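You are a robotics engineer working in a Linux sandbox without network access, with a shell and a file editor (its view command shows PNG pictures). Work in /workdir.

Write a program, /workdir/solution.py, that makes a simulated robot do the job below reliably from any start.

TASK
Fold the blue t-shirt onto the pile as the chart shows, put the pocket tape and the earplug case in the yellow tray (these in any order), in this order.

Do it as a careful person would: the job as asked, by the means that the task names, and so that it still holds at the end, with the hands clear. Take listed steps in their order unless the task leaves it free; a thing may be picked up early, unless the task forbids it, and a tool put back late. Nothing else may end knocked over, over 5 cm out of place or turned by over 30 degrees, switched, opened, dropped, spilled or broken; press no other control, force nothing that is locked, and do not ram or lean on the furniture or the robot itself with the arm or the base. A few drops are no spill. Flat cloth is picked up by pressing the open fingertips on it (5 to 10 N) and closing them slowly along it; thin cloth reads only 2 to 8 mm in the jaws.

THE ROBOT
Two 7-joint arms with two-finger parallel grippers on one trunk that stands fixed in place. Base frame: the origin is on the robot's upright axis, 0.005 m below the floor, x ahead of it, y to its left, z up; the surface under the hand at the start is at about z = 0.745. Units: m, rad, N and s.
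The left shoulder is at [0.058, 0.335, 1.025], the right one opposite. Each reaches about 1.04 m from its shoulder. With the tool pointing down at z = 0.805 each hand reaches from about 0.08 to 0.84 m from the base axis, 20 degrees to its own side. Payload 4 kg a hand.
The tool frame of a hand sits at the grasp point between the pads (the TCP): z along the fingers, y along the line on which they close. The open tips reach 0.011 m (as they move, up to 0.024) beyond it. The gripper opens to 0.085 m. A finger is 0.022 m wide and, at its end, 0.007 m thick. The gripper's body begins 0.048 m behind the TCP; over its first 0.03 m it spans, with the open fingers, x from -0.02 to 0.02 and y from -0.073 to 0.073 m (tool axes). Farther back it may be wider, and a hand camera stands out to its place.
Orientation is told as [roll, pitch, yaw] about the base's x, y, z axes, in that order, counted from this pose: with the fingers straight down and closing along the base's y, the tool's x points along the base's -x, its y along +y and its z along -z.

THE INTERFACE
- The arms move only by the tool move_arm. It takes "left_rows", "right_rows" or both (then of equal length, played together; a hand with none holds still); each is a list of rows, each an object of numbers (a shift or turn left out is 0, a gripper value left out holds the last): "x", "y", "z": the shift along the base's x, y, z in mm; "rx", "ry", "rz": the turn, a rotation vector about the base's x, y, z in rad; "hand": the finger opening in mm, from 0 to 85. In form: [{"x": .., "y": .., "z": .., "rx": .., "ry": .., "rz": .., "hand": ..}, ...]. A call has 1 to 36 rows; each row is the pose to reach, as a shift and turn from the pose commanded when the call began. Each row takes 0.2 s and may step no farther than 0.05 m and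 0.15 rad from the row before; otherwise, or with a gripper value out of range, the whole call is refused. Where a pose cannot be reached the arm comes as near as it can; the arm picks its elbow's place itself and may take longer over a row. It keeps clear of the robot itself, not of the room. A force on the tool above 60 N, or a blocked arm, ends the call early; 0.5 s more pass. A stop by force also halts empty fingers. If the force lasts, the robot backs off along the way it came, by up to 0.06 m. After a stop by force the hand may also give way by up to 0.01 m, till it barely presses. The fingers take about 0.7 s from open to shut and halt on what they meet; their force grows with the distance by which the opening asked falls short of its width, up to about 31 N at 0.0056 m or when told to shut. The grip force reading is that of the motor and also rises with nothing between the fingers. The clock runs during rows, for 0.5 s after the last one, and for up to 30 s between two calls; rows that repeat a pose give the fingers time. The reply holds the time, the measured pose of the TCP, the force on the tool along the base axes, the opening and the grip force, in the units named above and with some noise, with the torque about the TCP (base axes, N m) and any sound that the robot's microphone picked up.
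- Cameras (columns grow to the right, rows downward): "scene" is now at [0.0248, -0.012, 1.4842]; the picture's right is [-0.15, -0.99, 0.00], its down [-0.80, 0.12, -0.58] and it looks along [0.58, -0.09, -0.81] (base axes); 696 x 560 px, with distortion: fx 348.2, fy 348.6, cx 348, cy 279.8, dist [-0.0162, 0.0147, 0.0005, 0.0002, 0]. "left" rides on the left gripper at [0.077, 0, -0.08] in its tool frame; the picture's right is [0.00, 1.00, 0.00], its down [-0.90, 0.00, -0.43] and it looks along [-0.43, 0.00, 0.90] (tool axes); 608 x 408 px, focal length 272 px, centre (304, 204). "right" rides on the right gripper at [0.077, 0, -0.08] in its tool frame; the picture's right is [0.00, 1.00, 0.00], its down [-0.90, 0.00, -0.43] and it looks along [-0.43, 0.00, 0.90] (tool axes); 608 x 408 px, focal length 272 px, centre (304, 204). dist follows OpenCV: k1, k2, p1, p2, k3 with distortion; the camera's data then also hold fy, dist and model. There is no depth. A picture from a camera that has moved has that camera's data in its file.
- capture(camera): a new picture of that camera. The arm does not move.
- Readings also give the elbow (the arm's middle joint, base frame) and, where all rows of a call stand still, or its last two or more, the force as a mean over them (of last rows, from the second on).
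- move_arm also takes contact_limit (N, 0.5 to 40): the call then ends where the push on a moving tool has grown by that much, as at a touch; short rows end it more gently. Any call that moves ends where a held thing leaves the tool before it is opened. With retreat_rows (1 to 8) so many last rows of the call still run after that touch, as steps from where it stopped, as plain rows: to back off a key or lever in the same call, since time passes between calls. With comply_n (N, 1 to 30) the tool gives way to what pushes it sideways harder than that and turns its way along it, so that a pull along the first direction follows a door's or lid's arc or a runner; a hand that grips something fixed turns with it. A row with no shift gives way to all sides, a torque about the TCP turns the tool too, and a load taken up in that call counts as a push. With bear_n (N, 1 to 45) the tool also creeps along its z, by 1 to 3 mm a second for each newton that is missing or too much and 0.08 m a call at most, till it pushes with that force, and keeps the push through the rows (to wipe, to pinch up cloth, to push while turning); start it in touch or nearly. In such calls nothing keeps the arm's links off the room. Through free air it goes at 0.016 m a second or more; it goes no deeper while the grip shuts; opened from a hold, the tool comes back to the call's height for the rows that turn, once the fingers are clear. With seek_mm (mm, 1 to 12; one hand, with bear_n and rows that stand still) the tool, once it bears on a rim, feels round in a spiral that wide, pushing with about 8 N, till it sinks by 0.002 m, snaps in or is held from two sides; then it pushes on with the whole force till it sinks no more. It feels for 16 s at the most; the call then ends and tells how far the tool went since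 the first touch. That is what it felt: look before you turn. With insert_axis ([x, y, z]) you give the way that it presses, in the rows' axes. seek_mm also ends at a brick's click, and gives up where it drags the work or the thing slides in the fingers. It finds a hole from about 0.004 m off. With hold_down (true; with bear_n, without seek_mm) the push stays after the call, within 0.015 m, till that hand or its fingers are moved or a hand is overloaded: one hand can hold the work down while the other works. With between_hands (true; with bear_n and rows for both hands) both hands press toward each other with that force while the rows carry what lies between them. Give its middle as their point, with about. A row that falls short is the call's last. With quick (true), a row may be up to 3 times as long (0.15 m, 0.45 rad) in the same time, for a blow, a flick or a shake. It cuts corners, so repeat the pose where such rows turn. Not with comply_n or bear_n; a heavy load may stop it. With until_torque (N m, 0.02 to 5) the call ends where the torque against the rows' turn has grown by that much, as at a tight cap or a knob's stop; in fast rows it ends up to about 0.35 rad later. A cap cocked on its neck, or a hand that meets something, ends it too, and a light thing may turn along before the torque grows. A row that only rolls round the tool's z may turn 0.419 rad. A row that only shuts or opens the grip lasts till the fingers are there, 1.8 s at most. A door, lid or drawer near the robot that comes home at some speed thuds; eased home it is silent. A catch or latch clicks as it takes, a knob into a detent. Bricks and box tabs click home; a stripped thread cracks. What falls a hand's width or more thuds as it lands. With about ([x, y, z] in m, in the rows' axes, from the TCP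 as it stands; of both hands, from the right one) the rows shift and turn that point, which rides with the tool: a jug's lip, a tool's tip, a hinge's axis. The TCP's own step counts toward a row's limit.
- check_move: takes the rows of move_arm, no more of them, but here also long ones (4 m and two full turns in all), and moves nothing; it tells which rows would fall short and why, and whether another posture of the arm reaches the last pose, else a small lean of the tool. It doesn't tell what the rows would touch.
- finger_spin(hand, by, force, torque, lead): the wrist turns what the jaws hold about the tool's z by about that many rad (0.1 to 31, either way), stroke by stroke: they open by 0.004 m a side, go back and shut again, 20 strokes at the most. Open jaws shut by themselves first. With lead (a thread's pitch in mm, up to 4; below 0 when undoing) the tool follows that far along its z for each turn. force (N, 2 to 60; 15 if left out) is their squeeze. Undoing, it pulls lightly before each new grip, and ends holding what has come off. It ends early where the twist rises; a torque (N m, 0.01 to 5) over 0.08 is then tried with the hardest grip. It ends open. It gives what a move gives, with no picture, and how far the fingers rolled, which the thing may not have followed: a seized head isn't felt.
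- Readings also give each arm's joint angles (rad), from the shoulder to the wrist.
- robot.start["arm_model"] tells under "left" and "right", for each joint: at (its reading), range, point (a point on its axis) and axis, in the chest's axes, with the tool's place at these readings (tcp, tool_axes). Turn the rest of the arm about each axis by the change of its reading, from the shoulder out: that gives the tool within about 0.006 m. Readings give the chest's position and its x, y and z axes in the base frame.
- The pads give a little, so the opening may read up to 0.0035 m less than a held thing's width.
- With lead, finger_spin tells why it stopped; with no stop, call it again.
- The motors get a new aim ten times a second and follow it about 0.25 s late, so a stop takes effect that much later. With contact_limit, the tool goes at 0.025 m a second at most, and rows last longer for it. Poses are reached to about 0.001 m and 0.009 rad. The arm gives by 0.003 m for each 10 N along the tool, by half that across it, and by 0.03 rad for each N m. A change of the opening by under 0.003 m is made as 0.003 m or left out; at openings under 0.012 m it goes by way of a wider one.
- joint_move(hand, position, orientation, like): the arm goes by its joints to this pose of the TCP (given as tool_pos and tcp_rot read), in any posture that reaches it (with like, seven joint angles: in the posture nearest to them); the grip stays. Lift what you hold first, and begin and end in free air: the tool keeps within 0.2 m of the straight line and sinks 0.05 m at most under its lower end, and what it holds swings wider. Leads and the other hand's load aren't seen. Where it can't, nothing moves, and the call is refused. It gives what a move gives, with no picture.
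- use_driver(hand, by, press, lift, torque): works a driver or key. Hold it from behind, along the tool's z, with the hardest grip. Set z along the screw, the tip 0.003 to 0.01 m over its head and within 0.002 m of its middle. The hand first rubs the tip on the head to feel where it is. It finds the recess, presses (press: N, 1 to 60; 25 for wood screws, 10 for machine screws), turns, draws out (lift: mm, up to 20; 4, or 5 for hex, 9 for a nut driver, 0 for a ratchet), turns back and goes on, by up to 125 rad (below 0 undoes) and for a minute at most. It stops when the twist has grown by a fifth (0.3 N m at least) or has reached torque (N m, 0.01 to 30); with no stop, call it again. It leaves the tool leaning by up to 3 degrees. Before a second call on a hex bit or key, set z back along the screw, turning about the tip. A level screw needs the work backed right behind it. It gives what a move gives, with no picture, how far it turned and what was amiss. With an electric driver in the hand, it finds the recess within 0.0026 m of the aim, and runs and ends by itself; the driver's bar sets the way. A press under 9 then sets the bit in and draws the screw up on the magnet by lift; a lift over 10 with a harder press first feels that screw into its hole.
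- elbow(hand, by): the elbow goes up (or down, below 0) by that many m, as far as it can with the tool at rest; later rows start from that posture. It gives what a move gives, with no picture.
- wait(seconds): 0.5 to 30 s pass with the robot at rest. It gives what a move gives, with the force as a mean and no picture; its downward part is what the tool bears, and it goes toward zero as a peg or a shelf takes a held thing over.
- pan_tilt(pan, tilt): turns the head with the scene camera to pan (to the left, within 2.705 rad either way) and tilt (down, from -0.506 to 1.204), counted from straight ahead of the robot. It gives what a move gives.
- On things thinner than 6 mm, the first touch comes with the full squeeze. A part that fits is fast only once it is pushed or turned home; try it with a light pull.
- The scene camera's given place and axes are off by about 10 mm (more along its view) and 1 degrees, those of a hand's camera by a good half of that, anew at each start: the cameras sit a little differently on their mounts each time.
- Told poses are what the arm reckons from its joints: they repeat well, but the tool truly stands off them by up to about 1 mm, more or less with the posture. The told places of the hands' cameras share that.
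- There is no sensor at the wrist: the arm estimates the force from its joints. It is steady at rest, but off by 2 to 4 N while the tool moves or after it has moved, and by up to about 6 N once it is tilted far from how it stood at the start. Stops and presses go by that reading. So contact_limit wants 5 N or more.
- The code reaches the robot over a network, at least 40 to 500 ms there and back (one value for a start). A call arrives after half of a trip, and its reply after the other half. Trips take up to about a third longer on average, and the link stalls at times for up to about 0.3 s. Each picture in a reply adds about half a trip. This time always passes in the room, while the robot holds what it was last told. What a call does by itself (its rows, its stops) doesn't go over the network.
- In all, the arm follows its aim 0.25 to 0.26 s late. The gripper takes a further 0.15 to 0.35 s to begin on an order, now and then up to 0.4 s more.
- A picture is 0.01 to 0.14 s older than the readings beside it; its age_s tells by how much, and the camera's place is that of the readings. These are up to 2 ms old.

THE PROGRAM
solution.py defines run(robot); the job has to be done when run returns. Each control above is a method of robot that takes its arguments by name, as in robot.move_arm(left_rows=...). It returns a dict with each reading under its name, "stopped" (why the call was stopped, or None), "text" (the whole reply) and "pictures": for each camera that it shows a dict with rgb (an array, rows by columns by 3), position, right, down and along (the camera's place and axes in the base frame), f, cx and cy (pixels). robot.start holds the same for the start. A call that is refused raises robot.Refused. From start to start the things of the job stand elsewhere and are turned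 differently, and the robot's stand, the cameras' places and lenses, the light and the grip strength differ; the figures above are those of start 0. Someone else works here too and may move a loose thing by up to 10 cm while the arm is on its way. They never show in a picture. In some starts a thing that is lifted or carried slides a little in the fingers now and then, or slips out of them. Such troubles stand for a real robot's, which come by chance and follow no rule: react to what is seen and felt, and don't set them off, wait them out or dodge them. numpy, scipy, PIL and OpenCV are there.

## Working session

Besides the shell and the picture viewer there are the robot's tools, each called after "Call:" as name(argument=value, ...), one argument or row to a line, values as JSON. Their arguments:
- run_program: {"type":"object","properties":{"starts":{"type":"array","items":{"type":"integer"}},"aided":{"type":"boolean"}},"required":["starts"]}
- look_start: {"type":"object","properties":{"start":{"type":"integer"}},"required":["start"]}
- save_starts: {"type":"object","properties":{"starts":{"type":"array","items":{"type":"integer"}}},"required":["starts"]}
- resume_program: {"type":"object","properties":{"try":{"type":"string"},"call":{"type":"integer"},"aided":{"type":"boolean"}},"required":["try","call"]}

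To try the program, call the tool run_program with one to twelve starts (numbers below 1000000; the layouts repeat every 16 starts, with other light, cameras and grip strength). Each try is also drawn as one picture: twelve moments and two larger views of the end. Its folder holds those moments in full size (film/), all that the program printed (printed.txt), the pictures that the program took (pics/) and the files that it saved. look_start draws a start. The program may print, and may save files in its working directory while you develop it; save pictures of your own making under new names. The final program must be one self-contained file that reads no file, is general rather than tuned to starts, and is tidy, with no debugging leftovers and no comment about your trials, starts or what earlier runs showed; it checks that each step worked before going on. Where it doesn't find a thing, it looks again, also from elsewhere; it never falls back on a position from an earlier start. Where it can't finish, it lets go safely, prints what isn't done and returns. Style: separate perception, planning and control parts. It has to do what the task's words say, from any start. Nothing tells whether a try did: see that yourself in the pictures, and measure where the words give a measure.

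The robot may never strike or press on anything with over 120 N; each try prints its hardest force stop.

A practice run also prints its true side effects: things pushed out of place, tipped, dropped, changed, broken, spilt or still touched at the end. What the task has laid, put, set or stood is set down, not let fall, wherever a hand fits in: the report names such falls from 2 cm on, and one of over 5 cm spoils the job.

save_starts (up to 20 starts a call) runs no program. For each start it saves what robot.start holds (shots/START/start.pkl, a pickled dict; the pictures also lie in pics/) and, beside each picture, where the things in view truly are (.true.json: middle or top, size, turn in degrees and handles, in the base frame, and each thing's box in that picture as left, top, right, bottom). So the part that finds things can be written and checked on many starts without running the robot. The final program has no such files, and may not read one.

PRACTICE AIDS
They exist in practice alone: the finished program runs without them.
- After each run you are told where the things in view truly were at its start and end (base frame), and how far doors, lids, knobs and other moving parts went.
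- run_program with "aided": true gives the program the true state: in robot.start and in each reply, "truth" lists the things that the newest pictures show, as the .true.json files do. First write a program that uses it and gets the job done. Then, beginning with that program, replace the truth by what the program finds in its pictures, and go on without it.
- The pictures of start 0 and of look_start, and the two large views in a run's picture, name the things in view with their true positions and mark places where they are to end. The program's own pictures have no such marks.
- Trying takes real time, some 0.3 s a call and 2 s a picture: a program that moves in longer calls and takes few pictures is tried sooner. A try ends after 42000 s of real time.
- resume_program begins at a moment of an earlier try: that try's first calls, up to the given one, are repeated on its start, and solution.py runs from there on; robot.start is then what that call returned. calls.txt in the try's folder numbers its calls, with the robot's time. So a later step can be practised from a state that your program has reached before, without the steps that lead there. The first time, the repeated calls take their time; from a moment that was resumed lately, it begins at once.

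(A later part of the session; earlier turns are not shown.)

```bash
cd /workdir && cat src/e_job.py
```

```text
# ======================================================================================
# The job: each step looks, plans, acts and checks
# ======================================================================================

NOMINAL_GROUND = 0.745


class Job:
    def __init__(self, robot):
        self.arms = Arms(robot)
        self.ground = NOMINAL_GROUND
        self.boxes = {}

    # ---- looking -------------------------------------------------------------------

    def travel(self, **goals):
        self.arms.travel(goals, self.ground + 0.09)

    def look(self, height, lean=0.2, **places):
        """Views from the named hands, each with its camera this high over its place."""
        self.travel(**{h: viewing_pose(at_height(xy, self.ground + height), lean=lean) for h, xy in places.items()})
        return [self.arms.view(hand) for hand in places]

    def rest_pose(self, hand):
        shoulder = self.arms.reach[hand].shoulder
        return Pose(at_height(shoulder[:2] + vec(0.33, 0.2 * np.sign(shoulder[1])), self.ground + 0.3), 0.0)

    def cloth_outline(self, views, height, inside, radius=0.6, cell=0.002):
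        outlines = [o for o in find_outlines(views, is_blue, height, inside, radius, cell) if area(o) > 0.002]
        if not outlines:
            raise Unfinished("the shirt is not to be seen")
        return min(outlines, key=lambda outline: distance_to(outline, inside))

    def survey(self):
        arms = self.arms
        for hand in HANDS:
            arms.swing_to(hand, self.rest_pose(hand))
        scene = arms.view("scene")
        rough = Garment(find_outlines([scene], is_blue, self.ground, vec(0.7, -0.2), 0.7, 0.004)[0])
        spot = rough.point(rough.bottom + 0.2, rough.sides[0] - 0.075)
        if rough.right[0] < 0:
            raise Unfinished("the shirt does not lie with its collar to the left")
        view, = self.look(0.4, right=spot)
        edge = find_table_edge(view, self.ground, spot + rough.right * 0.1, -rough.right)
        self.travel(right=Pose(at_height(edge + rough.right * 0.06, self.ground + 0.035), 0.0, 0.0))
        self.ground = arms.feel_down("right", 0.08)

        middle = rough.middle()
        ends = {"left": middle + rough.up * 0.24, "right": middle - rough.up * 0.22}
        near = self.look(0.46, 0.3, **{h: ends[h] - vec(0.3, 0) for h in HANDS})
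        far = self.look(0.44, 0.75, **{h: ends[h] - vec(0.04, 0) for h in HANDS})
        self.shirt = shirt = Garment(self.cloth_outline(near + far, self.ground + PLY, middle))

        self.table = find_table(*near, self.ground, shirt)
        for thing in (TAPE, CASE, TRAY):
            self.boxes[thing] = find_thing(scene, thing, self.ground, vec(0.7, -0.2), 0.8, 0.6)

        patches = [o for o in find_outlines(near[1:], is_blue, self.ground + 0.03, ends["right"], 0.7, 0.004)
                   if distance_to(shirt.outline, centroid(o)) > 0.03]
        self.pile_top = self.ground + 0.04
        pile = self.measure_pile(centroid(patches[0]))
        self.travel(right=Pose(at_height(pile.middle() - pile.up * 0.06, self.pile_top + 0.05), 0.0, 0.0))
        self.pile_top = arms.feel_down("right", 0.08)
        self.pile_home = self.pile = self.measure_pile(pile.middle())

    def measure_pile(self, middle, above=0.0):
        views = self.look(0.5, 0.4, right=middle - vec(0.05, 0))
        return Garment(self.cloth_outline(views, self.pile_top + above - 0.008, middle, 0.35, 0.0015), self.table.away)

    def measure_shirt(self, middle, plies):
        up = self.shirt.up
        views = self.look(0.46, 0.3, left=middle + up * 0.2, right=middle - up * 0.2 - vec(0.04, 0))
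        self.shirt = Garment(self.cloth_outline(views, self.ground + plies * PLY * 0.7, middle), up)
        return self.shirt

    def locate(self, thing):
        """Looks at a thing from above, and wider afield if it is not where it was."""
        for height, radius in ((0.3, 0.25), (0.48, 0.5), (0.3, 0.25), (0.3, 0.25)):
            guess = self.boxes[thing].middle
            view, = self.look(height, left=guess)
            box = find_thing(view, thing, self.ground, guess, radius)
            self.boxes[thing] = box or self.boxes[thing]
            if box and np.linalg.norm(box.middle - guess) < 0.05:
                return box
        raise Unfinished(f"the {thing.name} is not to be seen")

    # ---- small things and the tray -------------------------------------------------

    def footprints(self, without):
        return [box.corners() for thing, box in self.boxes.items() if thing is not without]

    def pick_up(self, thing):
        arms, reach = self.arms, self.arms.reach["left"]
        for _ in range(5):
            box = self.locate(thing)
            closing = choose_closing(box, self.footprints(thing))
            size = thing.length if abs(closing @ box.along) > 0.7 else thing.width
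            grip = Pose(at_height(box.middle, self.ground + 0.005 - tip_shortening(size)),
                        reach.heading_along(box.middle, left_of(closing)), size + 0.02)
            self.travel(left=grip.moved(up=0.05, opening=OPEN))
            close = find_thing(arms.view("left"), thing, self.ground, box.middle, 0.1)
            if not close or np.linalg.norm(close.middle - box.middle) > 0.008:
                continue
            grip = grip.moved(closing * ((close.middle - box.middle) @ closing))
            if arms.follow({"left": [grip.moved(up=0.04), grip]}, step=0.005, contact_limit=8):
                arms.set_opening("left", size - 0.008)
                if abs(arms.width("left") - size) < 0.005:
                    return closing
                arms.set_opening("left", grip.opening)
        raise Unfinished(f"the {thing.name} could not be gripped")

    def put_down(self, thing, place, closing, floor):
        arms = self.arms
        start, width = arms.pose["left"], arms.width("left")
        heading = arms.reach["left"].heading_along(place, left_of(closing))
        end = replace(start, tip=at_height(place, start.tip[2] + floor), heading=heading)
        lift = TRAY.height + 0.009
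        arms.follow({"left": [start.moved(up=lift), end.moved(up=lift - floor)]}, step=0.03)
        arms.follow({"left": [end.moved(up=-0.002)]}, step=0.004, contact_limit=6)
        arms.set_opening("left", width + 0.014)
        arms.move({"left": [arms.pose["left"].moved(up=0.06)]})
        self.boxes[thing] = replace(self.boxes[thing], middle=place)

    def slide_tray(self, target, cloth=()):
        """Slides the tray by its left wall through these places."""
        arms, reach = self.arms, self.arms.reach["left"]
        for _ in range(4):
            tray = self.locate(TRAY)
            if np.linalg.norm(tray.middle - target) < 0.012:
                return
            heading = reach.heading_along(tray.middle, tray.along)
            wall = tray.middle + left_of(toward(heading)) * (TRAY.width - TRAY_WALL) / 2 - toward(heading) * 0.04
            grip = Pose(at_height(wall, self.ground + 0.012), heading, 0.028)
            route = sliding_route(tray, target, self.table, [*self.footprints(TRAY), *cloth])
            shifts = [place - tray.middle for place in route]
            lean = max(reach.leaning(grip.moved(shift)).lean for shift in [vec(0, 0)] + shifts)
            grip = reach.resting(replace(grip, lean=lean), self.ground + 0.01)
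            self.travel(left=grip.moved(up=0.03))
            if arms.follow({"left": [grip]}, step=0.005, contact_limit=8):
                arms.set_opening("left", 0.0)
                held = arms.pose["left"]
                path = [held.moved(shift, 0.002) for shift in [vec(0, 0)] + shifts]
                arms.follow({"left": path + [held.moved(shifts[-1])]}, step=0.02)
                arms.set_opening("left", grip.opening)
                self.boxes[TRAY] = replace(tray, middle=tray.middle + (arms.tip("left") - held.tip)[:2])
        raise Unfinished("the tray could not be moved")

    def make_room(self):
        table = self.table
        self.travel(right=self.rest_pose("right"))
        for thing in (TAPE, CASE, TRAY):
            self.locate(thing)
        self.tray_home = tray = self.boxes[TRAY]
        self.front_margin = max(0.015, 0.355 - table.point(0, 0.7)[0])
        behind = self.front_margin + self.pile.width + 0.065
        self.slide_tray(table.point(behind + 0.15, 0.085), [hull(self.shirt.outline)])
        for thing in sorted((TAPE, CASE), key=lambda t: -table.from_front(self.boxes[t].middle)):
            for _ in range(4):
                closing = self.pick_up(thing)
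                spot = parking_place(self.boxes[thing], closing, table, behind, self.footprints(thing))
                self.put_down(thing, spot.middle, table.away, 0.0)
                if np.linalg.norm(self.locate(thing).middle - spot.middle) < 0.015:
                    break

    def fill_tray(self):
        self.travel(right=self.rest_pose("right"))
        self.slide_tray(self.tray_home.middle)
        for thing, end in ((TAPE, 1), (CASE, -1)):
            tray = self.locate(TRAY)
            along = tray.along * np.sign(tray.along @ self.table.away)
            self.pick_up(thing)
            self.put_down(thing, tray.middle + along * end * 0.034, left_of(along), TRAY_FLOOR)
        self.travel(left=self.rest_pose("left"))

    # ---- the shirt -----------------------------------------------------------------

    def bite_at(self, hand, corner, corner_points, outward, plies, **more):
        return choose_bite(self.arms.reach[hand], self.shirt.outline, corner, corner_points, outward,
                           self.ground, plies, **more)

    def pinch(self, bites, crossed=False):
        arms = self.arms
        above = {h: b.open_pose(arms.reach[h], self.ground).moved(up=0.06, opening=OPEN) for h, b in bites.items()}
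        if crossed:
            arms.travel({"right": above["right"]}, self.ground + 0.09, 1.4)
            self.travel(left=above["left"])
        else:
            self.travel(**above)
        for hand, bite in bites.items():
            height = self.ground + bite.plies * PLY * 0.7
            outline = self.cloth_outline([arms.view(hand)], height, bite.anchor, 0.12, 0.0007)
            bites[hand] = bite.fitted(outline, 0.05)
        poses = {h: b.open_pose(arms.reach[h], self.ground) for h, b in bites.items()}
        arms.move({h: [p.moved(up=0.04), p.moved(up=0.02), p.moved(up=0.01), p] for h, p in poses.items()})
        arms.press(bites, 7)
        paths = {}
        for hand, bite in bites.items():
            start, held = arms.pose[hand], bite.plies * PLY
            paths[hand] = [start.moved(-bite.outward * (start.opening - max(gap, held)) / 2, opening=gap)
                           for gap in [*np.linspace(start.opening, 0, 7)[1:], 0.0, 0.0]]
        arms.move(paths, bear_n=7)
        return bites

    def fold(self, bites, targets, normal, plies, roundness):
        arms = self.arms
        paths = {}
        for h, bite in bites.items():
            height = self.ground + plies[h] * PLY + 0.004
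            paths[h] = fold_path(arms.pose[h], bite.outward, at_height(targets[h], height), normal, roundness)
            paths[h][-1] = arms.reach[h].resting(paths[h][-1], height)
        arms.move(paths, step=0.04)
        arms.move({h: smoothing_path(arms.reach[h], arms.pose[h], mirrored(bite.outward, normal), bite, self.ground + plies[h] * PLY)
                   for h, bite in bites.items()}, step=0.02)

    def side_bites(self, side):
        shirt = self.shirt
        outward = shirt.right * side
        sleeve_points = outward + 0.27 * shirt.up
        hem = shirt.point(shirt.bottom, shirt.sides[(side + 1) // 2])
        return {"left": self.bite_at("left", farthest(shirt.outline, sleeve_points), sleeve_points, outward, 1),
                "right": self.bite_at("right", hem, outward - shirt.up, outward, 1)}

    def fold_near_side(self):
        arms, shirt = self.arms, self.shirt
        crease = (shirt.neck() + shirt.sides.mean()) / 2 - self.pile.width / 2 - 0.003
        ends = np.array([shirt.point(along, crease) for along in (shirt.bottom, shirt.top)])
        draw = self.table.from_front(ends).min() - self.front_margin
        bites = self.pinch(self.side_bites(-1))
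        shift = -shirt.right * draw + shirt.up * 0.01
        flat = {h: arms.pose[h].moved(shift) for h in HANDS}
        targets = {h: flat[h].tip[:2] + 2 * (crease - draw - flat[h].tip[:2] @ shirt.right) * shirt.right for h in HANDS}
        paths = {}
        for h in HANDS:
            path = fold_path(flat[h], bites[h].outward, at_height(targets[h], self.ground + 3 * PLY), shirt.right, 1.45)
            reach = np.linalg.norm(targets[h] - flat[h].tip[:2]) / 2
            raised = flat[h].moved(shirt.right * reach * 0.10, reach * 0.4)
            paths[h] = [raised.moved(-shift), raised] + path[2:]
        arms.move(paths, step=0.04)
        arms.move({h: smoothing_path(arms.reach[h], arms.pose[h], mirrored(bite.outward, shirt.right), bite, self.ground + 2 * PLY)
                   for h, bite in bites.items()}, step=0.02)
        self.measure_shirt(shirt.middle() + shift + shirt.right * 0.05, 1)

    def slide_shirt(self, margin, leftmost, plies):
        arms, shirt, table = self.arms, self.shirt, self.table
        across = (shirt.neck() + centroid(shirt.outline) @ shirt.right) / 2
        collar = shirt.point(shirt.top, across)
        shift = table.left * min(table.from_left(collar) - margin, leftmost - collar[1])
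        pose = Pose(at_height(collar - shirt.up * 0.045, self.ground), bearing(-shirt.up), 0.06)
        self.travel(left=arms.reach["left"].resting(pose, self.ground + PLY + 0.002))
        arms.press(["left"], 5)
        arms.move({"left": [arms.pose["left"].moved(shift)]}, step=0.02, bear_n=5)
        self.measure_shirt(shirt.middle() + shift, plies)

    def centre_shirt(self):
        self.slide_shirt(0.135, 0.29, 1)

    def centre_strip(self):
        self.slide_shirt(0.003, 0.39, 2)

    def fold_far_side(self):
        shirt = self.shirt
        crease = shirt.sides[0] + self.pile.width + 0.005
        bites = self.pinch(self.side_bites(1))
        tips = {h: self.arms.pose[h].tip[:2] for h in HANDS}
        targets = {h: tip + 2 * (crease - tip @ shirt.right) * shirt.right for h, tip in tips.items()}
        self.fold(bites, targets, shirt.right, {"left": 3, "right": 2}, 1.45)
        self.measure_shirt(shirt.middle() - shirt.right * 0.05, 2)

    def fold_hem_up(self):
        shirt = self.shirt
        bites = self.pinch({h: self.bite_at(h, shirt.point(shirt.bottom, across), side * shirt.right - shirt.up, -shirt.up, 2)
                            for h, across, side in zip(HANDS, shirt.sides, (-1, 1))}, crossed=True)
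        shoulders = min(shirt.top_at(shirt.sides[0] + 0.02), shirt.top_at(shirt.sides[1] - 0.02))
        crease = (shirt.bottom + shoulders - 0.008) / 2
        tips = {h: self.arms.pose[h].tip[:2] for h in HANDS}
        targets = {h: tip + 2 * (crease - tip @ shirt.up) * shirt.up for h, tip in tips.items()}
        self.fold(bites, targets, shirt.up, {"left": 4, "right": 4}, 1.25)
        self.measure_shirt(shirt.point((crease + shirt.top) / 2, shirt.sides.mean()) - shirt.up * 0.1, 4)

    def draw_pile_near(self):
        arms, shirt, table = self.arms, self.shirt, self.table
        pile = self.measure_pile(self.pile.middle())
        shift = table.left * (table.from_left(pile.outline).min() - table.from_left(shirt.outline).max() - 0.06)
        shift -= table.away * (table.from_front(pile.outline).min() - 0.01)
        spot = pile.middle() + unit(shift) * 0.07
        self.travel(right=Pose(at_height(spot, self.pile_top + 0.004 - tip_shortening(OPEN)), bearing(-shift)))
        arms.press(["right"], 5)
        arms.move({"right": [arms.pose["right"].moved(shift)]}, step=0.015, bear_n=5)
        self.pile = self.measure_pile(pile.middle() + shift)

    def drag(self, hand, spot, height, shift, opening=OPEN):
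        arms = self.arms
        pose = Pose(at_height(spot, height), arms.reach[hand].heading_along(spot, shift), opening)
        self.travel(**{hand: arms.reach[hand].resting(pose, height + 0.003)})
        arms.press([hand], 5)
        arms.move({hand: [arms.pose[hand].moved(shift)]}, step=0.018, bear_n=5)

    def centre_bundle(self):
        shirt = self.shirt
        shift = -self.table.left * (shirt.point(shirt.top, shirt.sides[0])[1] - 0.25)
        self.drag("right", shirt.bottom_middle() + shirt.up * 0.04, self.ground + 5 * PLY, shift)
        self.measure_shirt(shirt.middle() + shift, 4)

    def turn_onto_pile(self):
        arms, shirt, pile = self.arms, self.shirt, self.pile
        corners = {"right": 0.7 * shirt.up - shirt.right, "left": 0.7 * shirt.up + shirt.right}
        bites = self.pinch({h: self.bite_at(h, farthest(shirt.outline, points), points, shirt.up, 4, depth=0.04)
                            for h, points in corners.items()})
        arms.move(turn_over_paths(dict(arms.pose), shirt, pile, self.pile_top), step=0.035)
        arms.move({h: smoothing_path(arms.reach[h], arms.pose[h], pile.up, bite, self.pile_top + 4 * PLY)
                   for h, bite in bites.items()}, step=0.02)
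        self.arms.travel({"left": self.rest_pose("left")}, self.pile_top + 0.1)
        self.measure_pile(pile.middle(), 0.016)

    def push_pile_back(self):
        arms, pile = self.arms, self.pile
        shift = self.pile_home.middle() - pile.middle()
        way = unit(shift)
        contact = pile.middle() - way * pile.width / 2 / (way @ pile.right)
        pose = Pose(at_height(contact + pile.right * 0.003, self.ground + 0.011 - tip_shortening(OPEN)), bearing(pile.right), lean=0.5)
        self.arms.travel({"right": pose.moved(-way * 0.035)}, self.pile_top + 0.08)
        arms.move({"right": [pose.moved(shift)]}, step=0.02)
        arms.move({"right": [pose.moved(shift - way * 0.03, 0.005)]})
        self.measure_pile(self.pile_home.middle(), 0.016)

    def steps(self):
        return [self.survey, self.make_room, self.fold_near_side, self.centre_shirt, self.fold_far_side, self.centre_strip,
                self.fold_hem_up, self.draw_pile_near, self.turn_onto_pile, self.push_pile_back, self.fill_tray]


def run(robot):
    for step in Job(robot).steps():
        step()
```

```bash
cd /workdir && cat dev/build.py dev/wrap.py dev/sub.py dev/h_x.py dev/h_film.py dev/lib.py dev/mont.py dev/clear.py; ls runs; ls runs/013_start0 | head -50
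```

```text
"""build.py final | dev FIRST LAST [state.pkl|-] [hook.py ...]"""
import sys,glob,base64,zlib
src=''.join(open(f).read() for f in sorted(glob.glob('/workdir/src/*.py')))
if sys.argv[1]=='dev':
    st=None
    if len(sys.argv)>4 and sys.argv[4]!='-': st=base64.b64encode(zlib.compress(open(sys.argv[4],'rb').read())).decode()
    src+=open('/workdir/dev/wrap.py').read()+f'\nFIRST,LAST={sys.argv[2]},{sys.argv[3]}\nSTATE={st!r}\n'
    for f in sys.argv[5:]: src+=open(f).read()
compile(src,'solution.py','exec'); open('/workdir/solution.py','w').write(src)

# ---------------- development wrapper ----------------
import pickle, time, traceback, base64, zlib, os
np.set_printoptions(precision=3, suppress=True, linewidth=200)
class Spy:
    def __init__(s, robot):
        s._r=robot; s.start=robot.start; s.Refused=robot.Refused; s.n=0; s.t0=time.time(); s.truth={}; s.log=open('log.txt','w'); s.k=0; s.tag=''
    def say(s,*a): print(*a,file=s.log,flush=True)
    def __getattr__(s,name):
        def f(**kw):
            try: r=getattr(s._r,name)(**kw)
            except Exception as e: s.say('REFUSED',name,e); raise
            s.n+=1
            for t in r.get('truth',[]):
                if 'centre' in t: s.truth[t['name']+(str(t['foot_top_z'][0]>s.ground+0.01) if t['name'].startswith('folded') else '')]=t
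            if name=='capture':
                s.say(f'{s.n} capture',kw['camera'])
                p=r['pictures'][kw['camera']]
                cv2.imwrite(f"v{s.n:03d}_{s.tag}_{kw['camera']}.jpg",p['rgb'][...,::-1],[1,97])
                pickle.dump({k:v for k,v in p.items() if k!='rgb'},open(f"v{s.n:03d}.pkl",'wb'))
            else:
                odd=[l for l in r['text'].split('\n') if not l.startswith(('left_','right_','time','chest','head','left joints','right joints','truth'))]
                s.say(f"{s.n} {name} t={r['time']} real={time.time()-s.t0:.0f}",{k:(len(v) if k.endswith('rows') else v) for k,v in kw.items() if k not in('position','orientation','like')},*odd)
                for h in HANDS:
                    if h+'_rows' in kw or kw.get('hand')==h: s.say('     ',h[0],r[h+'_tool_pos'],'F',r[h+'_force'],'w',r[h+'_width'],'g',r[h+'_grip_force'],'q',np.round(r[h+'_joint angles'],1))
            return r
        return f
def describe(job,spy):
    for k in ('shirt','pile'):
        g=getattr(job,k,None)
        if g is not None: spy.say(f'  seen {k}: middle',g.middle(),f'dir {np.degrees(bearing(g.up)):.1f} L {g.length:.3f} W {g.width:.3f} neckoff {g.neck()-g.sides.mean():.3f}')
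    spy.say('  ground',job.ground,getattr(job,'pile_top',0),getattr(job,'table',0))
    for k,t in spy.truth.items(): spy.say('  true',k,{a:b for a,b in t.items() if a not in('name','box','size')})
def film(job,spy,cams=('left','right','scene')):
    for c in cams: spy.capture(camera=c)
def run(robot):
    spy=Spy(robot); spy.ground=0.74
    if STATE:
        job=pickle.loads(zlib.decompress(base64.b64decode(STATE))); job.arms.robot=spy
        job.arms.reading=spy.wait(seconds=0.5); spy.ground=job.ground
    else: job=Job(spy)
    hook(job,spy)
    steps=job.steps()
    for i,step in list(enumerate(steps))[FIRST:LAST]:
        spy.tag=f's{i}'; spy.say('=== STEP',i,step.__name__)
        try: step()
        except Exception as e:
            spy.say(traceback.format_exc()); print('FAILED in',step.__name__,repr(e)); film(job,spy); describe(job,spy); break
        spy.ground=job.ground; describe(job,spy)
        job.arms.robot=None; rd=job.arms.reading; job.arms.reading=None
        pickle.dump(job,open(f'state{i+1}_call{spy.n}.pkl','wb')); job.arms.robot=spy; job.arms.reading=rd
    print('real',round(time.time()-spy.t0))
def hook(job,spy): pass
import sys,types
if __name__ not in sys.modules or getattr(sys.modules[__name__],'Job',None) is not Job:
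    pass
_m=types.ModuleType('sol'); sys.modules['sol']=_m
for _k,_v in list(globals().items()):
    if isinstance(_v,(type,types.FunctionType)) and _v.__module__==__name__: _v.__module__='sol'; setattr(_m,_k,_v)
def sub(p,*pairs):
    p='/workdir/src/'+p; s=open(p).read()
    for a,b in pairs:
        if isinstance(a,tuple):
            i=s.index(a[0]); j=s.index(a[1],i) if a[1] else len(s); s=s[:i]+b+s[j:]
        else:
            assert s.count(a)==1,(a,s.count(a)); s=s.replace(a,b)
    open(p,'w').write(s)
def scan(job,spy,hand,mid,z):
    tag=spy.tag; spy.k+=1; spy.tag=f'h{spy.k}'
    for d in ((0,0),(0.07,0.02),(-0.01,0.075),(-0.03,-0.05)):
        job.arms.travel({hand:viewing_pose(at_height(mid+d+vec(-0.04,0),z+0.32),lean=0.4)},z+0.08,) ; job.arms.view(hand)
    spy.tag=tag; spy.say('SCAN',spy.k,mid,z); describe(job,spy)
def pat(job,hand,spots,heading,z,force=8):
    arms=job.arms
    for s in spots:
        p=arms.reach[hand].resting(Pose(at_height(s,z),heading),z+0.014)
        arms.follow({hand:[arms.pose[hand].moved(up=0.045),p.moved(up=0.045),p]}); arms.press([hand],force)
def hook(job,spy):
    def pre():
        s=vec(0,-0.10); job.drag('right',job.pile.middle()+vec(0,-0.07),job.pile_top,s); job.pile=job.measure_pile(job.pile.middle()+s)
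        job.centre_bundle(); sh=job.shirt
        job.travel(left=job.rest_pose('left'))
        scan(job,spy,'right',sh.middle(),job.ground)
        pat(job,'right',[sh.bottom_middle()+sh.up*0.015+sh.right*a for a in (-0.08,-0.035,0.035,0.08)],bearing(sh.up),job.ground)
        scan(job,spy,'right',sh.middle(),job.ground)
        job.measure_shirt(sh.middle(),4)
    def post():
        p=job.pile
        scan(job,spy,'right',p.middle(),job.pile_top)
        pat(job,'right',[p.bottom_middle()+p.up*u+p.right*a for u in (0.07,0.025) for a in (-0.075,0.075)],bearing(p.up),job.pile_top)
        scan(job,spy,'right',p.middle(),job.pile_top)
    st=job.steps(); st[7]=pre; st[9]=post
    job.steps=lambda:st
    job.__class__.__getstate__=lambda s:{k:v for k,v in s.__dict__.items() if k!='steps'}
def hook(job,spy):
    old=Arms.move
    def move(self,paths,step=0.045,**o):
        n=len(next(iter(paths.values())))
        if len(paths)==2 and n>=14 and not o and spy.tag in ('s6','s8'):
            film(job,spy,('left','right'))
            cuts=[0,2,4,9,n] if spy.tag=='s8' else [0,n//2,n]
            for a,b in zip(cuts,cuts[1:]):
                old(self,{h:p[a:b] for h,p in paths.items()},step); film(job,spy)
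        else: old(self,paths,step,**o)
    Arms.move=move
import sys,glob,types,pickle,json,os,re
from PIL import Image
_m=types.ModuleType('sol'); sys.modules['sol']=_m
exec(''.join(open(f).read() for f in sorted(glob.glob('/workdir/src/*.py'))),_m.__dict__)
globals().update({k:v for k,v in _m.__dict__.items() if not k.startswith('__')})
np.set_printoptions(precision=3,suppress=True,linewidth=170)
def state(run,i=None):
    fs=sorted(glob.glob(f'/workdir/runs/{run}/state{i or "*"}_*.pkl'),key=lambda f:int(re.search(r'state(\d+)',f)[1]))
    return pickle.load(open(fs[-1],'rb'))
def view(run,n,job):
    f=glob.glob(f'/workdir/runs/{run}/v{n:03d}_*.jpg')[0]; p=pickle.load(open(f'/workdir/runs/{run}/v{n:03d}.pkl','rb'))
    p['rgb']=np.array(Image.open(f)); return View(p,job.arms.mount.get(f[:-4].split('_')[-1]))
def topview(v,z,mid,r,cell=0.001,lines=()):
    s=np.arange(r,-r,-cell); g=at_height(np.stack(np.meshgrid(s,s,indexing='ij'),-1)+mid,z)
    im=v.colours(g)[0].astype(np.uint8).copy()
    for pts,col in lines: cv2.polylines(im,[np.round(((mid+r-pts)/cell)[:,::-1]).astype(np.int32)],True,col,1)
    return im
def save(ims,cols,f='/tmp/a.png'):
    while len(ims)%cols: ims.append(ims[0]*0)
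    Image.fromarray(np.vstack([np.hstack(ims[i:i+cols]) for i in range(0,len(ims),cols)])).save(f)
def sweep(views,mid,z0,r=0.22,cell=0.0012,lo=-0.01,hi=0.065,dz=0.0015,win=15):
    s=np.arange(r,-r,-cell); xy=np.stack(np.meshgrid(s,s,indexing='ij'),-1)+mid
    zs=np.arange(lo,hi,dz); costs=[]
    for z in zs:
        g=at_height(xy,z0+z); L=[];W=[]
        for v in views:
            c,seen=v.colours(g); l=np.log(c.sum(-1)+20); L.append(np.clip(l-cv2.GaussianBlur(l,(0,0),4),-0.06,0.06)); W.append(seen.astype(np.float32))
        L=np.array(L);W=np.array(W); n=W.sum(0); m=(L*W).sum(0)/np.maximum(n,1)
        costs.append(cv2.GaussianBlur((((L-m)**2)*W).sum(0)+1e-5,(0,0),win/2.5)/cv2.GaussianBlur((L*L*W).sum(0)*np.maximum(n-1,0)/np.maximum(n,1)+1e-5,(0,0),win/2.5))
    H=zs[np.argmin(costs,0)]
    rgb=views[0].colours(np.dstack([xy,z0+H]))[0]
    return H,rgb,np.min(costs,0)
def heat(H,rgb,txt=''):
    im=cv2.applyColorMap(np.clip(H/0.05*255,0,255).astype(np.uint8),cv2.COLORMAP_TURBO)[...,::-1].copy()
    blue=is_blue(*np.moveaxis(rgb,-1,0)); im[~blue]=0
    inner=ndimage.binary_erosion(ndimage.binary_fill_holes(blue),iterations=6)
    cv2.putText(im,txt+' med %.0f p99 %.0f'%(np.median(H[inner])*1e3,np.percentile(H[inner],99)*1e3),(3,15),0,0.5,(255,255,255))
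    return im
def scans(run,job):
    out=[]
    for m in re.finditer(r'SCAN (\d+) \[\s*(\S+)\s+(\S+?)\s*\] (\S+)',open(f'/workdir/runs/{run}/log.txt').read()):
        vs=[view(run,int(f.split('/v')[-1][:3]),job) for f in sorted(glob.glob(f'/workdir/runs/{run}/v*_h{m[1]}_*.jpg'))]
        mid=vec(float(m[2]),float(m[3])); H,rgb,c=sweep(vs,mid,float(m[4])); out.append((topview(vs[0],float(m[4])+0.02,mid,0.22,0.0012),heat(H,rgb,run[4:]+' '+m[1])))
    return out
import sys
from PIL import Image, ImageDraw
out=sys.argv[1]; cols=int(sys.argv[2]); W=int(sys.argv[3]); fs=sys.argv[4:]
ims=[]
for f in fs:
    crop=None
    if '@' in f: f,c=f.split('@'); crop=tuple(map(int,c.split(',')))
    im=Image.open(f).convert('RGB')
    if crop: im=im.crop(crop)
    im=im.resize((W,int(im.height*W/im.width)),Image.LANCZOS)
    ImageDraw.Draw(im).text((3,3),f.split('/')[-1],fill=(255,255,0))
    ims.append(im)
rows=[ims[i:i+cols] for i in range(0,len(ims),cols)]
M=Image.new('RGB',(W*cols,sum(max(i.height for i in r) for r in rows)))
y=0
for r in rows:
    for j,i in enumerate(r): M.paste(i,(j*W,y))
    y+=max(i.height for i in r)
M.save(out)
exec(open('/workdir/dev/lib.py').read()); Rot=Rotation
exec(open('/workdir/dev/kin.py').read())
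S=pickle.load(open('/workdir/shots/0/start.pkl','rb'))
CH={h:Chain(S['arm_model'][h],vec(*S['chest position'])) for h in HANDS}
RE={h:Reach(S['arm_model'][h],vec(*S['chest position'])) for h in HANDS}
def body(h,q):
    tcp,R,P,A=CH[h].fk(q)
    pts=[P[1],P[3],P[5],tcp]
    return np.vstack([np.linspace(a,b,20) for a,b in zip(pts,pts[1:])]+[tcp+R@CAMERA_IN_TOOL])
def clearance(ql,qr):
    d=np.linalg.norm(body('left',ql)[:,None]-body('right',qr)[None],axis=-1)
    i,j=np.unravel_index(d.argmin(),d.shape); return round(d.min(),3),round(i/20,1),round(j/20,1)
def track(h,q,pose):
    p,R=RE[h].tool_frame(pose); c=CH[h]; q=np.array(q,float)
    for i in range(30):
        pp,RR,P,A=c.fk(q); e=np.r_[p-pp,0.3*Rot.from_matrix(R@RR.T).as_rotvec()]
        if np.linalg.norm(e)<2e-4: break
        J=np.vstack([np.cross(A,pp-P).T,0.3*A.T]); dq=J.T@np.linalg.solve(J@J.T+1e-5*np.eye(6),e)
        q=q+dq*min(1,0.2/np.abs(dq).max())
    return q
def rect(x0,x1,y0,y1):
    c=np.array([[x0,y0],[x1,y0],[x1,y1],[x0,y1],[x0,y0]])
    return np.vstack([np.linspace(a,b,int(np.linalg.norm(b-a)/0.002),endpoint=False) for a,b in zip(c,c[1:])])
def simulate(starts,paths,sw,show=False):
    q={h:track(h,RE[h].posture(starts[h],sw[h]),starts[h]) for h in HANDS}; last=dict(starts); out=[]; mx=np.zeros((2,7))
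    for k in range(len(paths['left'])):
        for s in (0.25,0.5,0.75,1):
            for i,h in enumerate(HANDS): q[h]=track(h,q[h],last[h].blend(paths[h][k],s)); mx[i]=np.maximum(mx[i],abs(q[h]))
            out.append(tuple(map(float,clearance(q['left'],q['right'])))+(k+s,))
        last={h:paths[h][k] for h in HANDS}
        if show: print(k,out[-1],q['left'].round(1),q['right'].round(1))
    return min(out),mx.round(1).tolist()
def layout(i):
    t=[x for x in json.load(open(glob.glob(f'/workdir/shots/{i}/pics/*scene.true.json')[0]))['things'] if x['name']=='blue t-shirt'][0]
    c=np.array(t['own_corners'])[:,:2]; away=unit(c[0]-c[1]); left=left_of(away); n=vec(*t['neck'][:2])
    return Table(n-0.40*away+0.33*left,away,left)
def trect(T,f0,f1,l0,l1): return np.array([T.point(*p) for p in rect(f0,f1,l0,l1)])
002_start0
003_start0
004_start0
004_start1
004_start12
004_start4
005_start0
005_start11
005_start15
005_start8
007_start12
007_start4
008_start0
008_start12
008_start15
008_start4
009_start0
010_start0
010_start12
010_start5
011_start0
011_start12
011_start5
012_start0
013_start0
calls.txt
film
film.png
log.txt
pics
printed.txt
solution.py
state10_call81.pkl
state8_call44.pkl
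state9_call57.pkl
v009.pkl
v009_s7_right.jpg
v015.pkl
v015_s7_left.jpg
v016.pkl
v016_s7_right.jpg
v019.pkl
v019_h1_right.jpg
v021.pkl
v021_h1_right.jpg
v023.pkl
v023_h1_right.jpg
v025.pkl
v025_h1_right.jpg
v035.pkl
v035_h2_right.jpg
v037.pkl
v037_h2_right.jpg
v039.pkl
v039_h2_right.jpg
v041.pkl
v041_h2_right.jpg
v043.pkl
v043_s7_left.jpg
v044.pkl
v044_s7_right.jpg
v047.pkl
v047_s8_right.jpg
v048.pkl
v048_s8_left.jpg
v057.pkl
v057_s8_right.jpg
v059.pkl
v059_h3_right.jpg
v061.pkl
v061_h3_right.jpg
v063.pkl
v063_h3_right.jpg
v065.pkl
v065_h3_right.jpg
```

View /workdir/runs/013_start0/film.png

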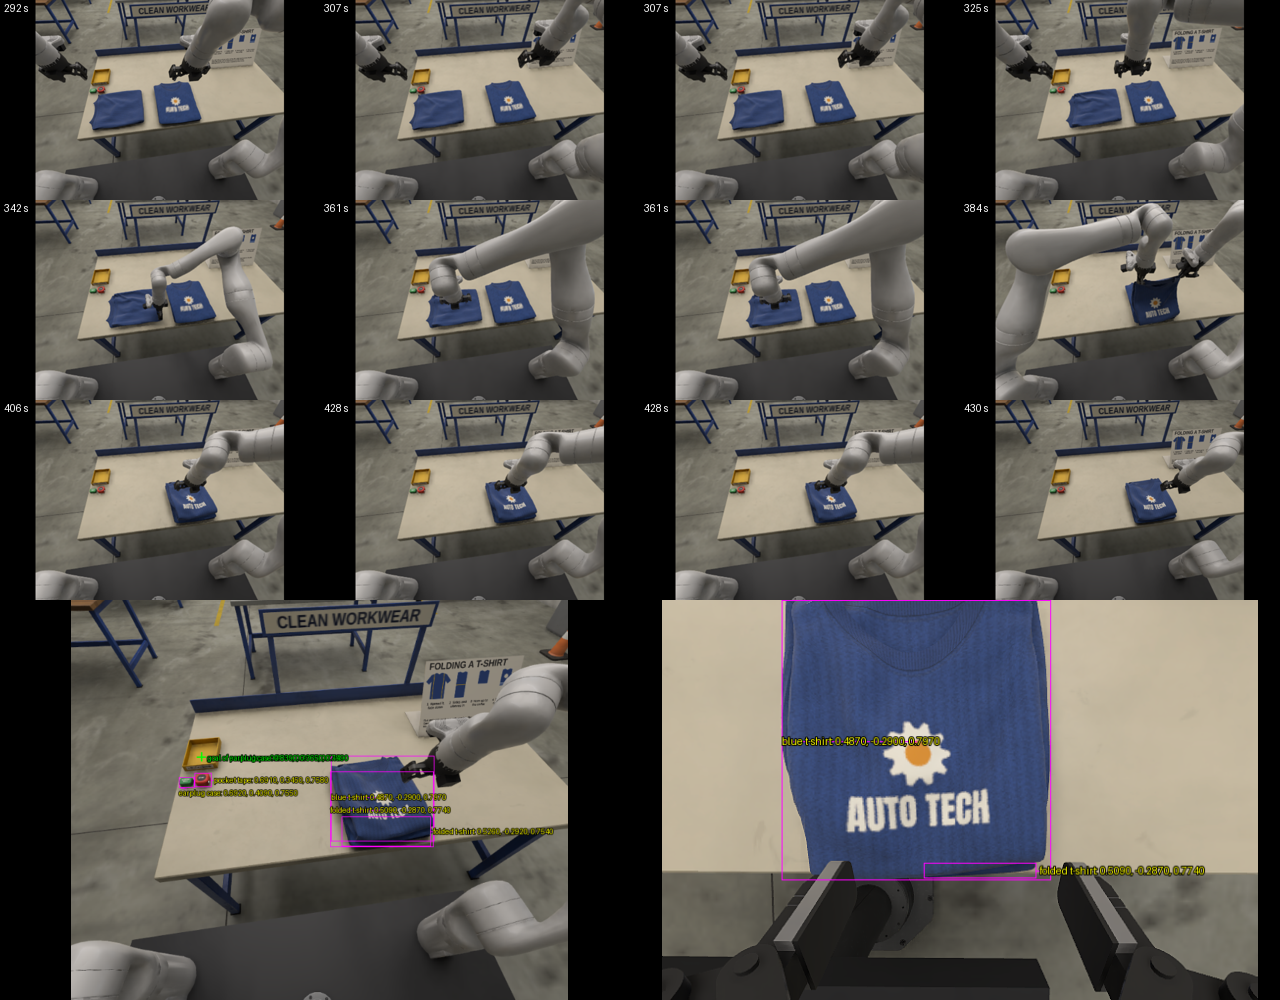

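View /workdir/start0/pics/000_scene.png

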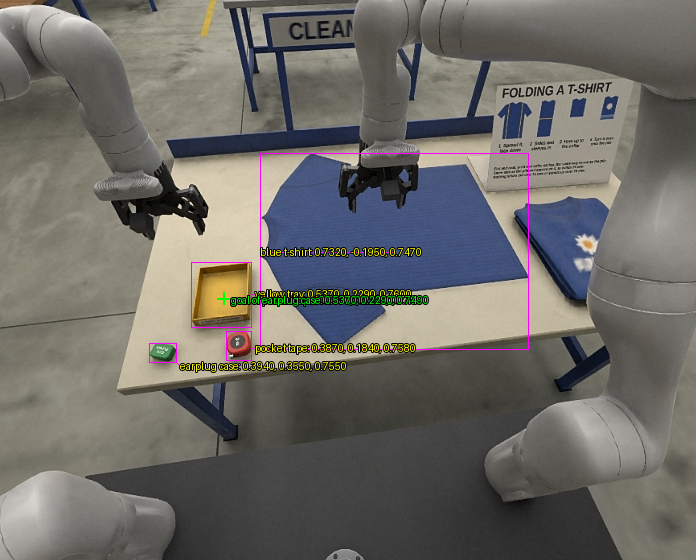

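```bash
cd /workdir && grep -v "^     " runs/013_start0/log.txt | grep -E "true|seen|STEP|SCAN" | cut -c1-420 | tail -40; python3 dev/mont.py /tmp/a.png 3 600 runs/013_start0/v019_h1_right.jpg runs/013_start0/v047_s8_right.jpg runs/013_start0/v048_s8_left.jpg runs/013_start0/v057_s8_right.jpg runs/013_start0/v059_h3_right.jpg runs/013_start0/v063_h3_right.jpg
```

```text
=== STEP 8 turn_onto_pile
  seen shirt: middle [0.502 0.101] dir 91.4 L 0.360 W 0.278 neckoff 0.009
  seen pile: middle [ 0.507 -0.289] dir 2.5 L 0.352 W 0.270 neckoff -0.002
  true blue t-shirt {'centre': [0.488, -0.289, 0.798], 'corners': [[0.659, -0.151, 0.795], [0.34, -0.172, 0.791], [0.359, -0.434, 0.806], [0.675, -0.41, 0.788]], 'top_z': 0.836, 'own_corners': [[0.621, -0.206, 0.803], [0.64, -0.372, 0.801], [0.496, -0.231, 0.809], [0.458, -0.31, 0.789]], 'lies_open': 0.28, 'neck': [0.653, -0.28, 0.79]}
  true pocket tape {'centre': [0.691, 0.345, 0.758], 'yaw': -90.0, 'tilt': 0, 'foot_top_z': [0.745, 0.771]}
  true earplug case {'centre': [0.692, 0.409, 0.755], 'yaw': 90.0, 'tilt': 0, 'foot_top_z': [0.745, 0.765]}
  true folded t-shirtTrue {'centre': [0.509, -0.287, 0.774], 'yaw': -87.0, 'tilt': 0, 'foot_top_z': [0.765, 0.784]}
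  true folded t-shirtFalse {'centre': [0.526, -0.292, 0.754], 'yaw': -90.0, 'tilt': 0, 'foot_top_z': [0.742, 0.767]}
  true yellow tray {'centre': [0.839, 0.365, 0.76], 'yaw': -90.0, 'tilt': 0, 'foot_top_z': [0.745, 0.775]}
  true folding chart {'centre': [0.919, -0.791, 0.878], 'yaw': -91.0, 'tilt': 0, 'foot_top_z': [0.745, 1.01]}
=== STEP 9 post
SCAN 3 [ 0.507 -0.289] 0.783100299999375
  seen shirt: middle [0.502 0.101] dir 91.4 L 0.360 W 0.278 neckoff 0.009
  seen pile: middle [ 0.507 -0.289] dir 2.5 L 0.352 W 0.270 neckoff -0.002
  true blue t-shirt {'centre': [0.488, -0.289, 0.798], 'corners': [[0.659, -0.151, 0.795], [0.34, -0.172, 0.791], [0.359, -0.434, 0.806], [0.675, -0.41, 0.788]], 'top_z': 0.836, 'own_corners': [[0.621, -0.206, 0.803], [0.64, -0.372, 0.801], [0.496, -0.231, 0.809], [0.458, -0.31, 0.789]], 'lies_open': 0.28, 'neck': [0.653, -0.28, 0.79]}
  true pocket tape {'centre': [0.691, 0.345, 0.758], 'yaw': -90.0, 'tilt': 0, 'foot_top_z': [0.745, 0.771]}
  true earplug case {'centre': [0.692, 0.409, 0.755], 'yaw': 90.0, 'tilt': 0, 'foot_top_z': [0.745, 0.765]}
  true folded t-shirtTrue {'centre': [0.509, -0.287, 0.774], 'yaw': -87.0, 'tilt': 0, 'foot_top_z': [0.765, 0.784]}
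  true folded t-shirtFalse {'centre': [0.526, -0.292, 0.754], 'yaw': -90.0, 'tilt': 0, 'foot_top_z': [0.742, 0.767]}
  true yellow tray {'centre': [0.839, 0.365, 0.76], 'yaw': -90.0, 'tilt': 0, 'foot_top_z': [0.745, 0.775]}
  true folding chart {'centre': [0.919, -0.791, 0.878], 'yaw': -91.0, 'tilt': 0, 'foot_top_z': [0.745, 1.01]}
SCAN 4 [ 0.507 -0.289] 0.783100299999375
  seen shirt: middle [0.502 0.101] dir 91.4 L 0.360 W 0.278 neckoff 0.009
  seen pile: middle [ 0.507 -0.289] dir 2.5 L 0.352 W 0.270 neckoff -0.002
  true blue t-shirt {'centre': [0.487, -0.29, 0.797], 'corners': [[0.658, -0.151, 0.796], [0.341, -0.175, 0.792], [0.359, -0.434, 0.801], [0.675, -0.411, 0.788]], 'top_z': 0.833, 'own_corners': [[0.621, -0.206, 0.803], [0.639, -0.372, 0.801], [0.496, -0.231, 0.809], [0.458, -0.309, 0.789]], 'lies_open': 0.28, 'neck': [0.653, -0.28, 0.79]}
  true pocket tape {'centre': [0.691, 0.345, 0.758], 'yaw': -90.0, 'tilt': 0, 'foot_top_z': [0.745, 0.771]}
  true earplug case {'centre': [0.692, 0.409, 0.755], 'yaw': 90.0, 'tilt': 0, 'foot_top_z': [0.745, 0.765]}
  true folded t-shirtTrue {'centre': [0.509, -0.287, 0.774], 'yaw': -87.0, 'tilt': 0, 'foot_top_z': [0.765, 0.784]}
  true folded t-shirtFalse {'centre': [0.526, -0.292, 0.754], 'yaw': -90.0, 'tilt': 0, 'foot_top_z': [0.742, 0.767]}
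  true yellow tray {'centre': [0.839, 0.365, 0.76], 'yaw': -90.0, 'tilt': 0, 'foot_top_z': [0.745, 0.775]}
  true folding chart {'centre': [0.919, -0.791, 0.878], 'yaw': -91.0, 'tilt': 0, 'foot_top_z': [0.745, 1.01]}
  seen shirt: middle [0.502 0.101] dir 91.4 L 0.360 W 0.278 neckoff 0.009
  seen pile: middle [ 0.507 -0.289] dir 2.5 L 0.352 W 0.270 neckoff -0.002
  true blue t-shirt {'centre': [0.487, -0.29, 0.797], 'corners': [[0.658, -0.151, 0.796], [0.341, -0.175, 0.792], [0.359, -0.434, 0.801], [0.675, -0.411, 0.788]], 'top_z': 0.833, 'own_corners': [[0.621, -0.206, 0.803], [0.639, -0.372, 0.801], [0.496, -0.231, 0.809], [0.458, -0.309, 0.789]], 'lies_open': 0.28, 'neck': [0.653, -0.28, 0.79]}
  true pocket tape {'centre': [0.691, 0.345, 0.758], 'yaw': -90.0, 'tilt': 0, 'foot_top_z': [0.745, 0.771]}
  true earplug case {'centre': [0.692, 0.409, 0.755], 'yaw': 90.0, 'tilt': 0, 'foot_top_z': [0.745, 0.765]}
  true folded t-shirtTrue {'centre': [0.509, -0.287, 0.774], 'yaw': -87.0, 'tilt': 0, 'foot_top_z': [0.765, 0.784]}
  true folded t-shirtFalse {'centre': [0.526, -0.292, 0.754], 'yaw': -90.0, 'tilt': 0, 'foot_top_z': [0.742, 0.767]}
  true yellow tray {'centre': [0.839, 0.365, 0.76], 'yaw': -90.0, 'tilt': 0, 'foot_top_z': [0.745, 0.775]}
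  true folding chart {'centre': [0.919, -0.791, 0.878], 'yaw': -91.0, 'tilt': 0, 'foot_top_z': [0.745, 1.01]}
```

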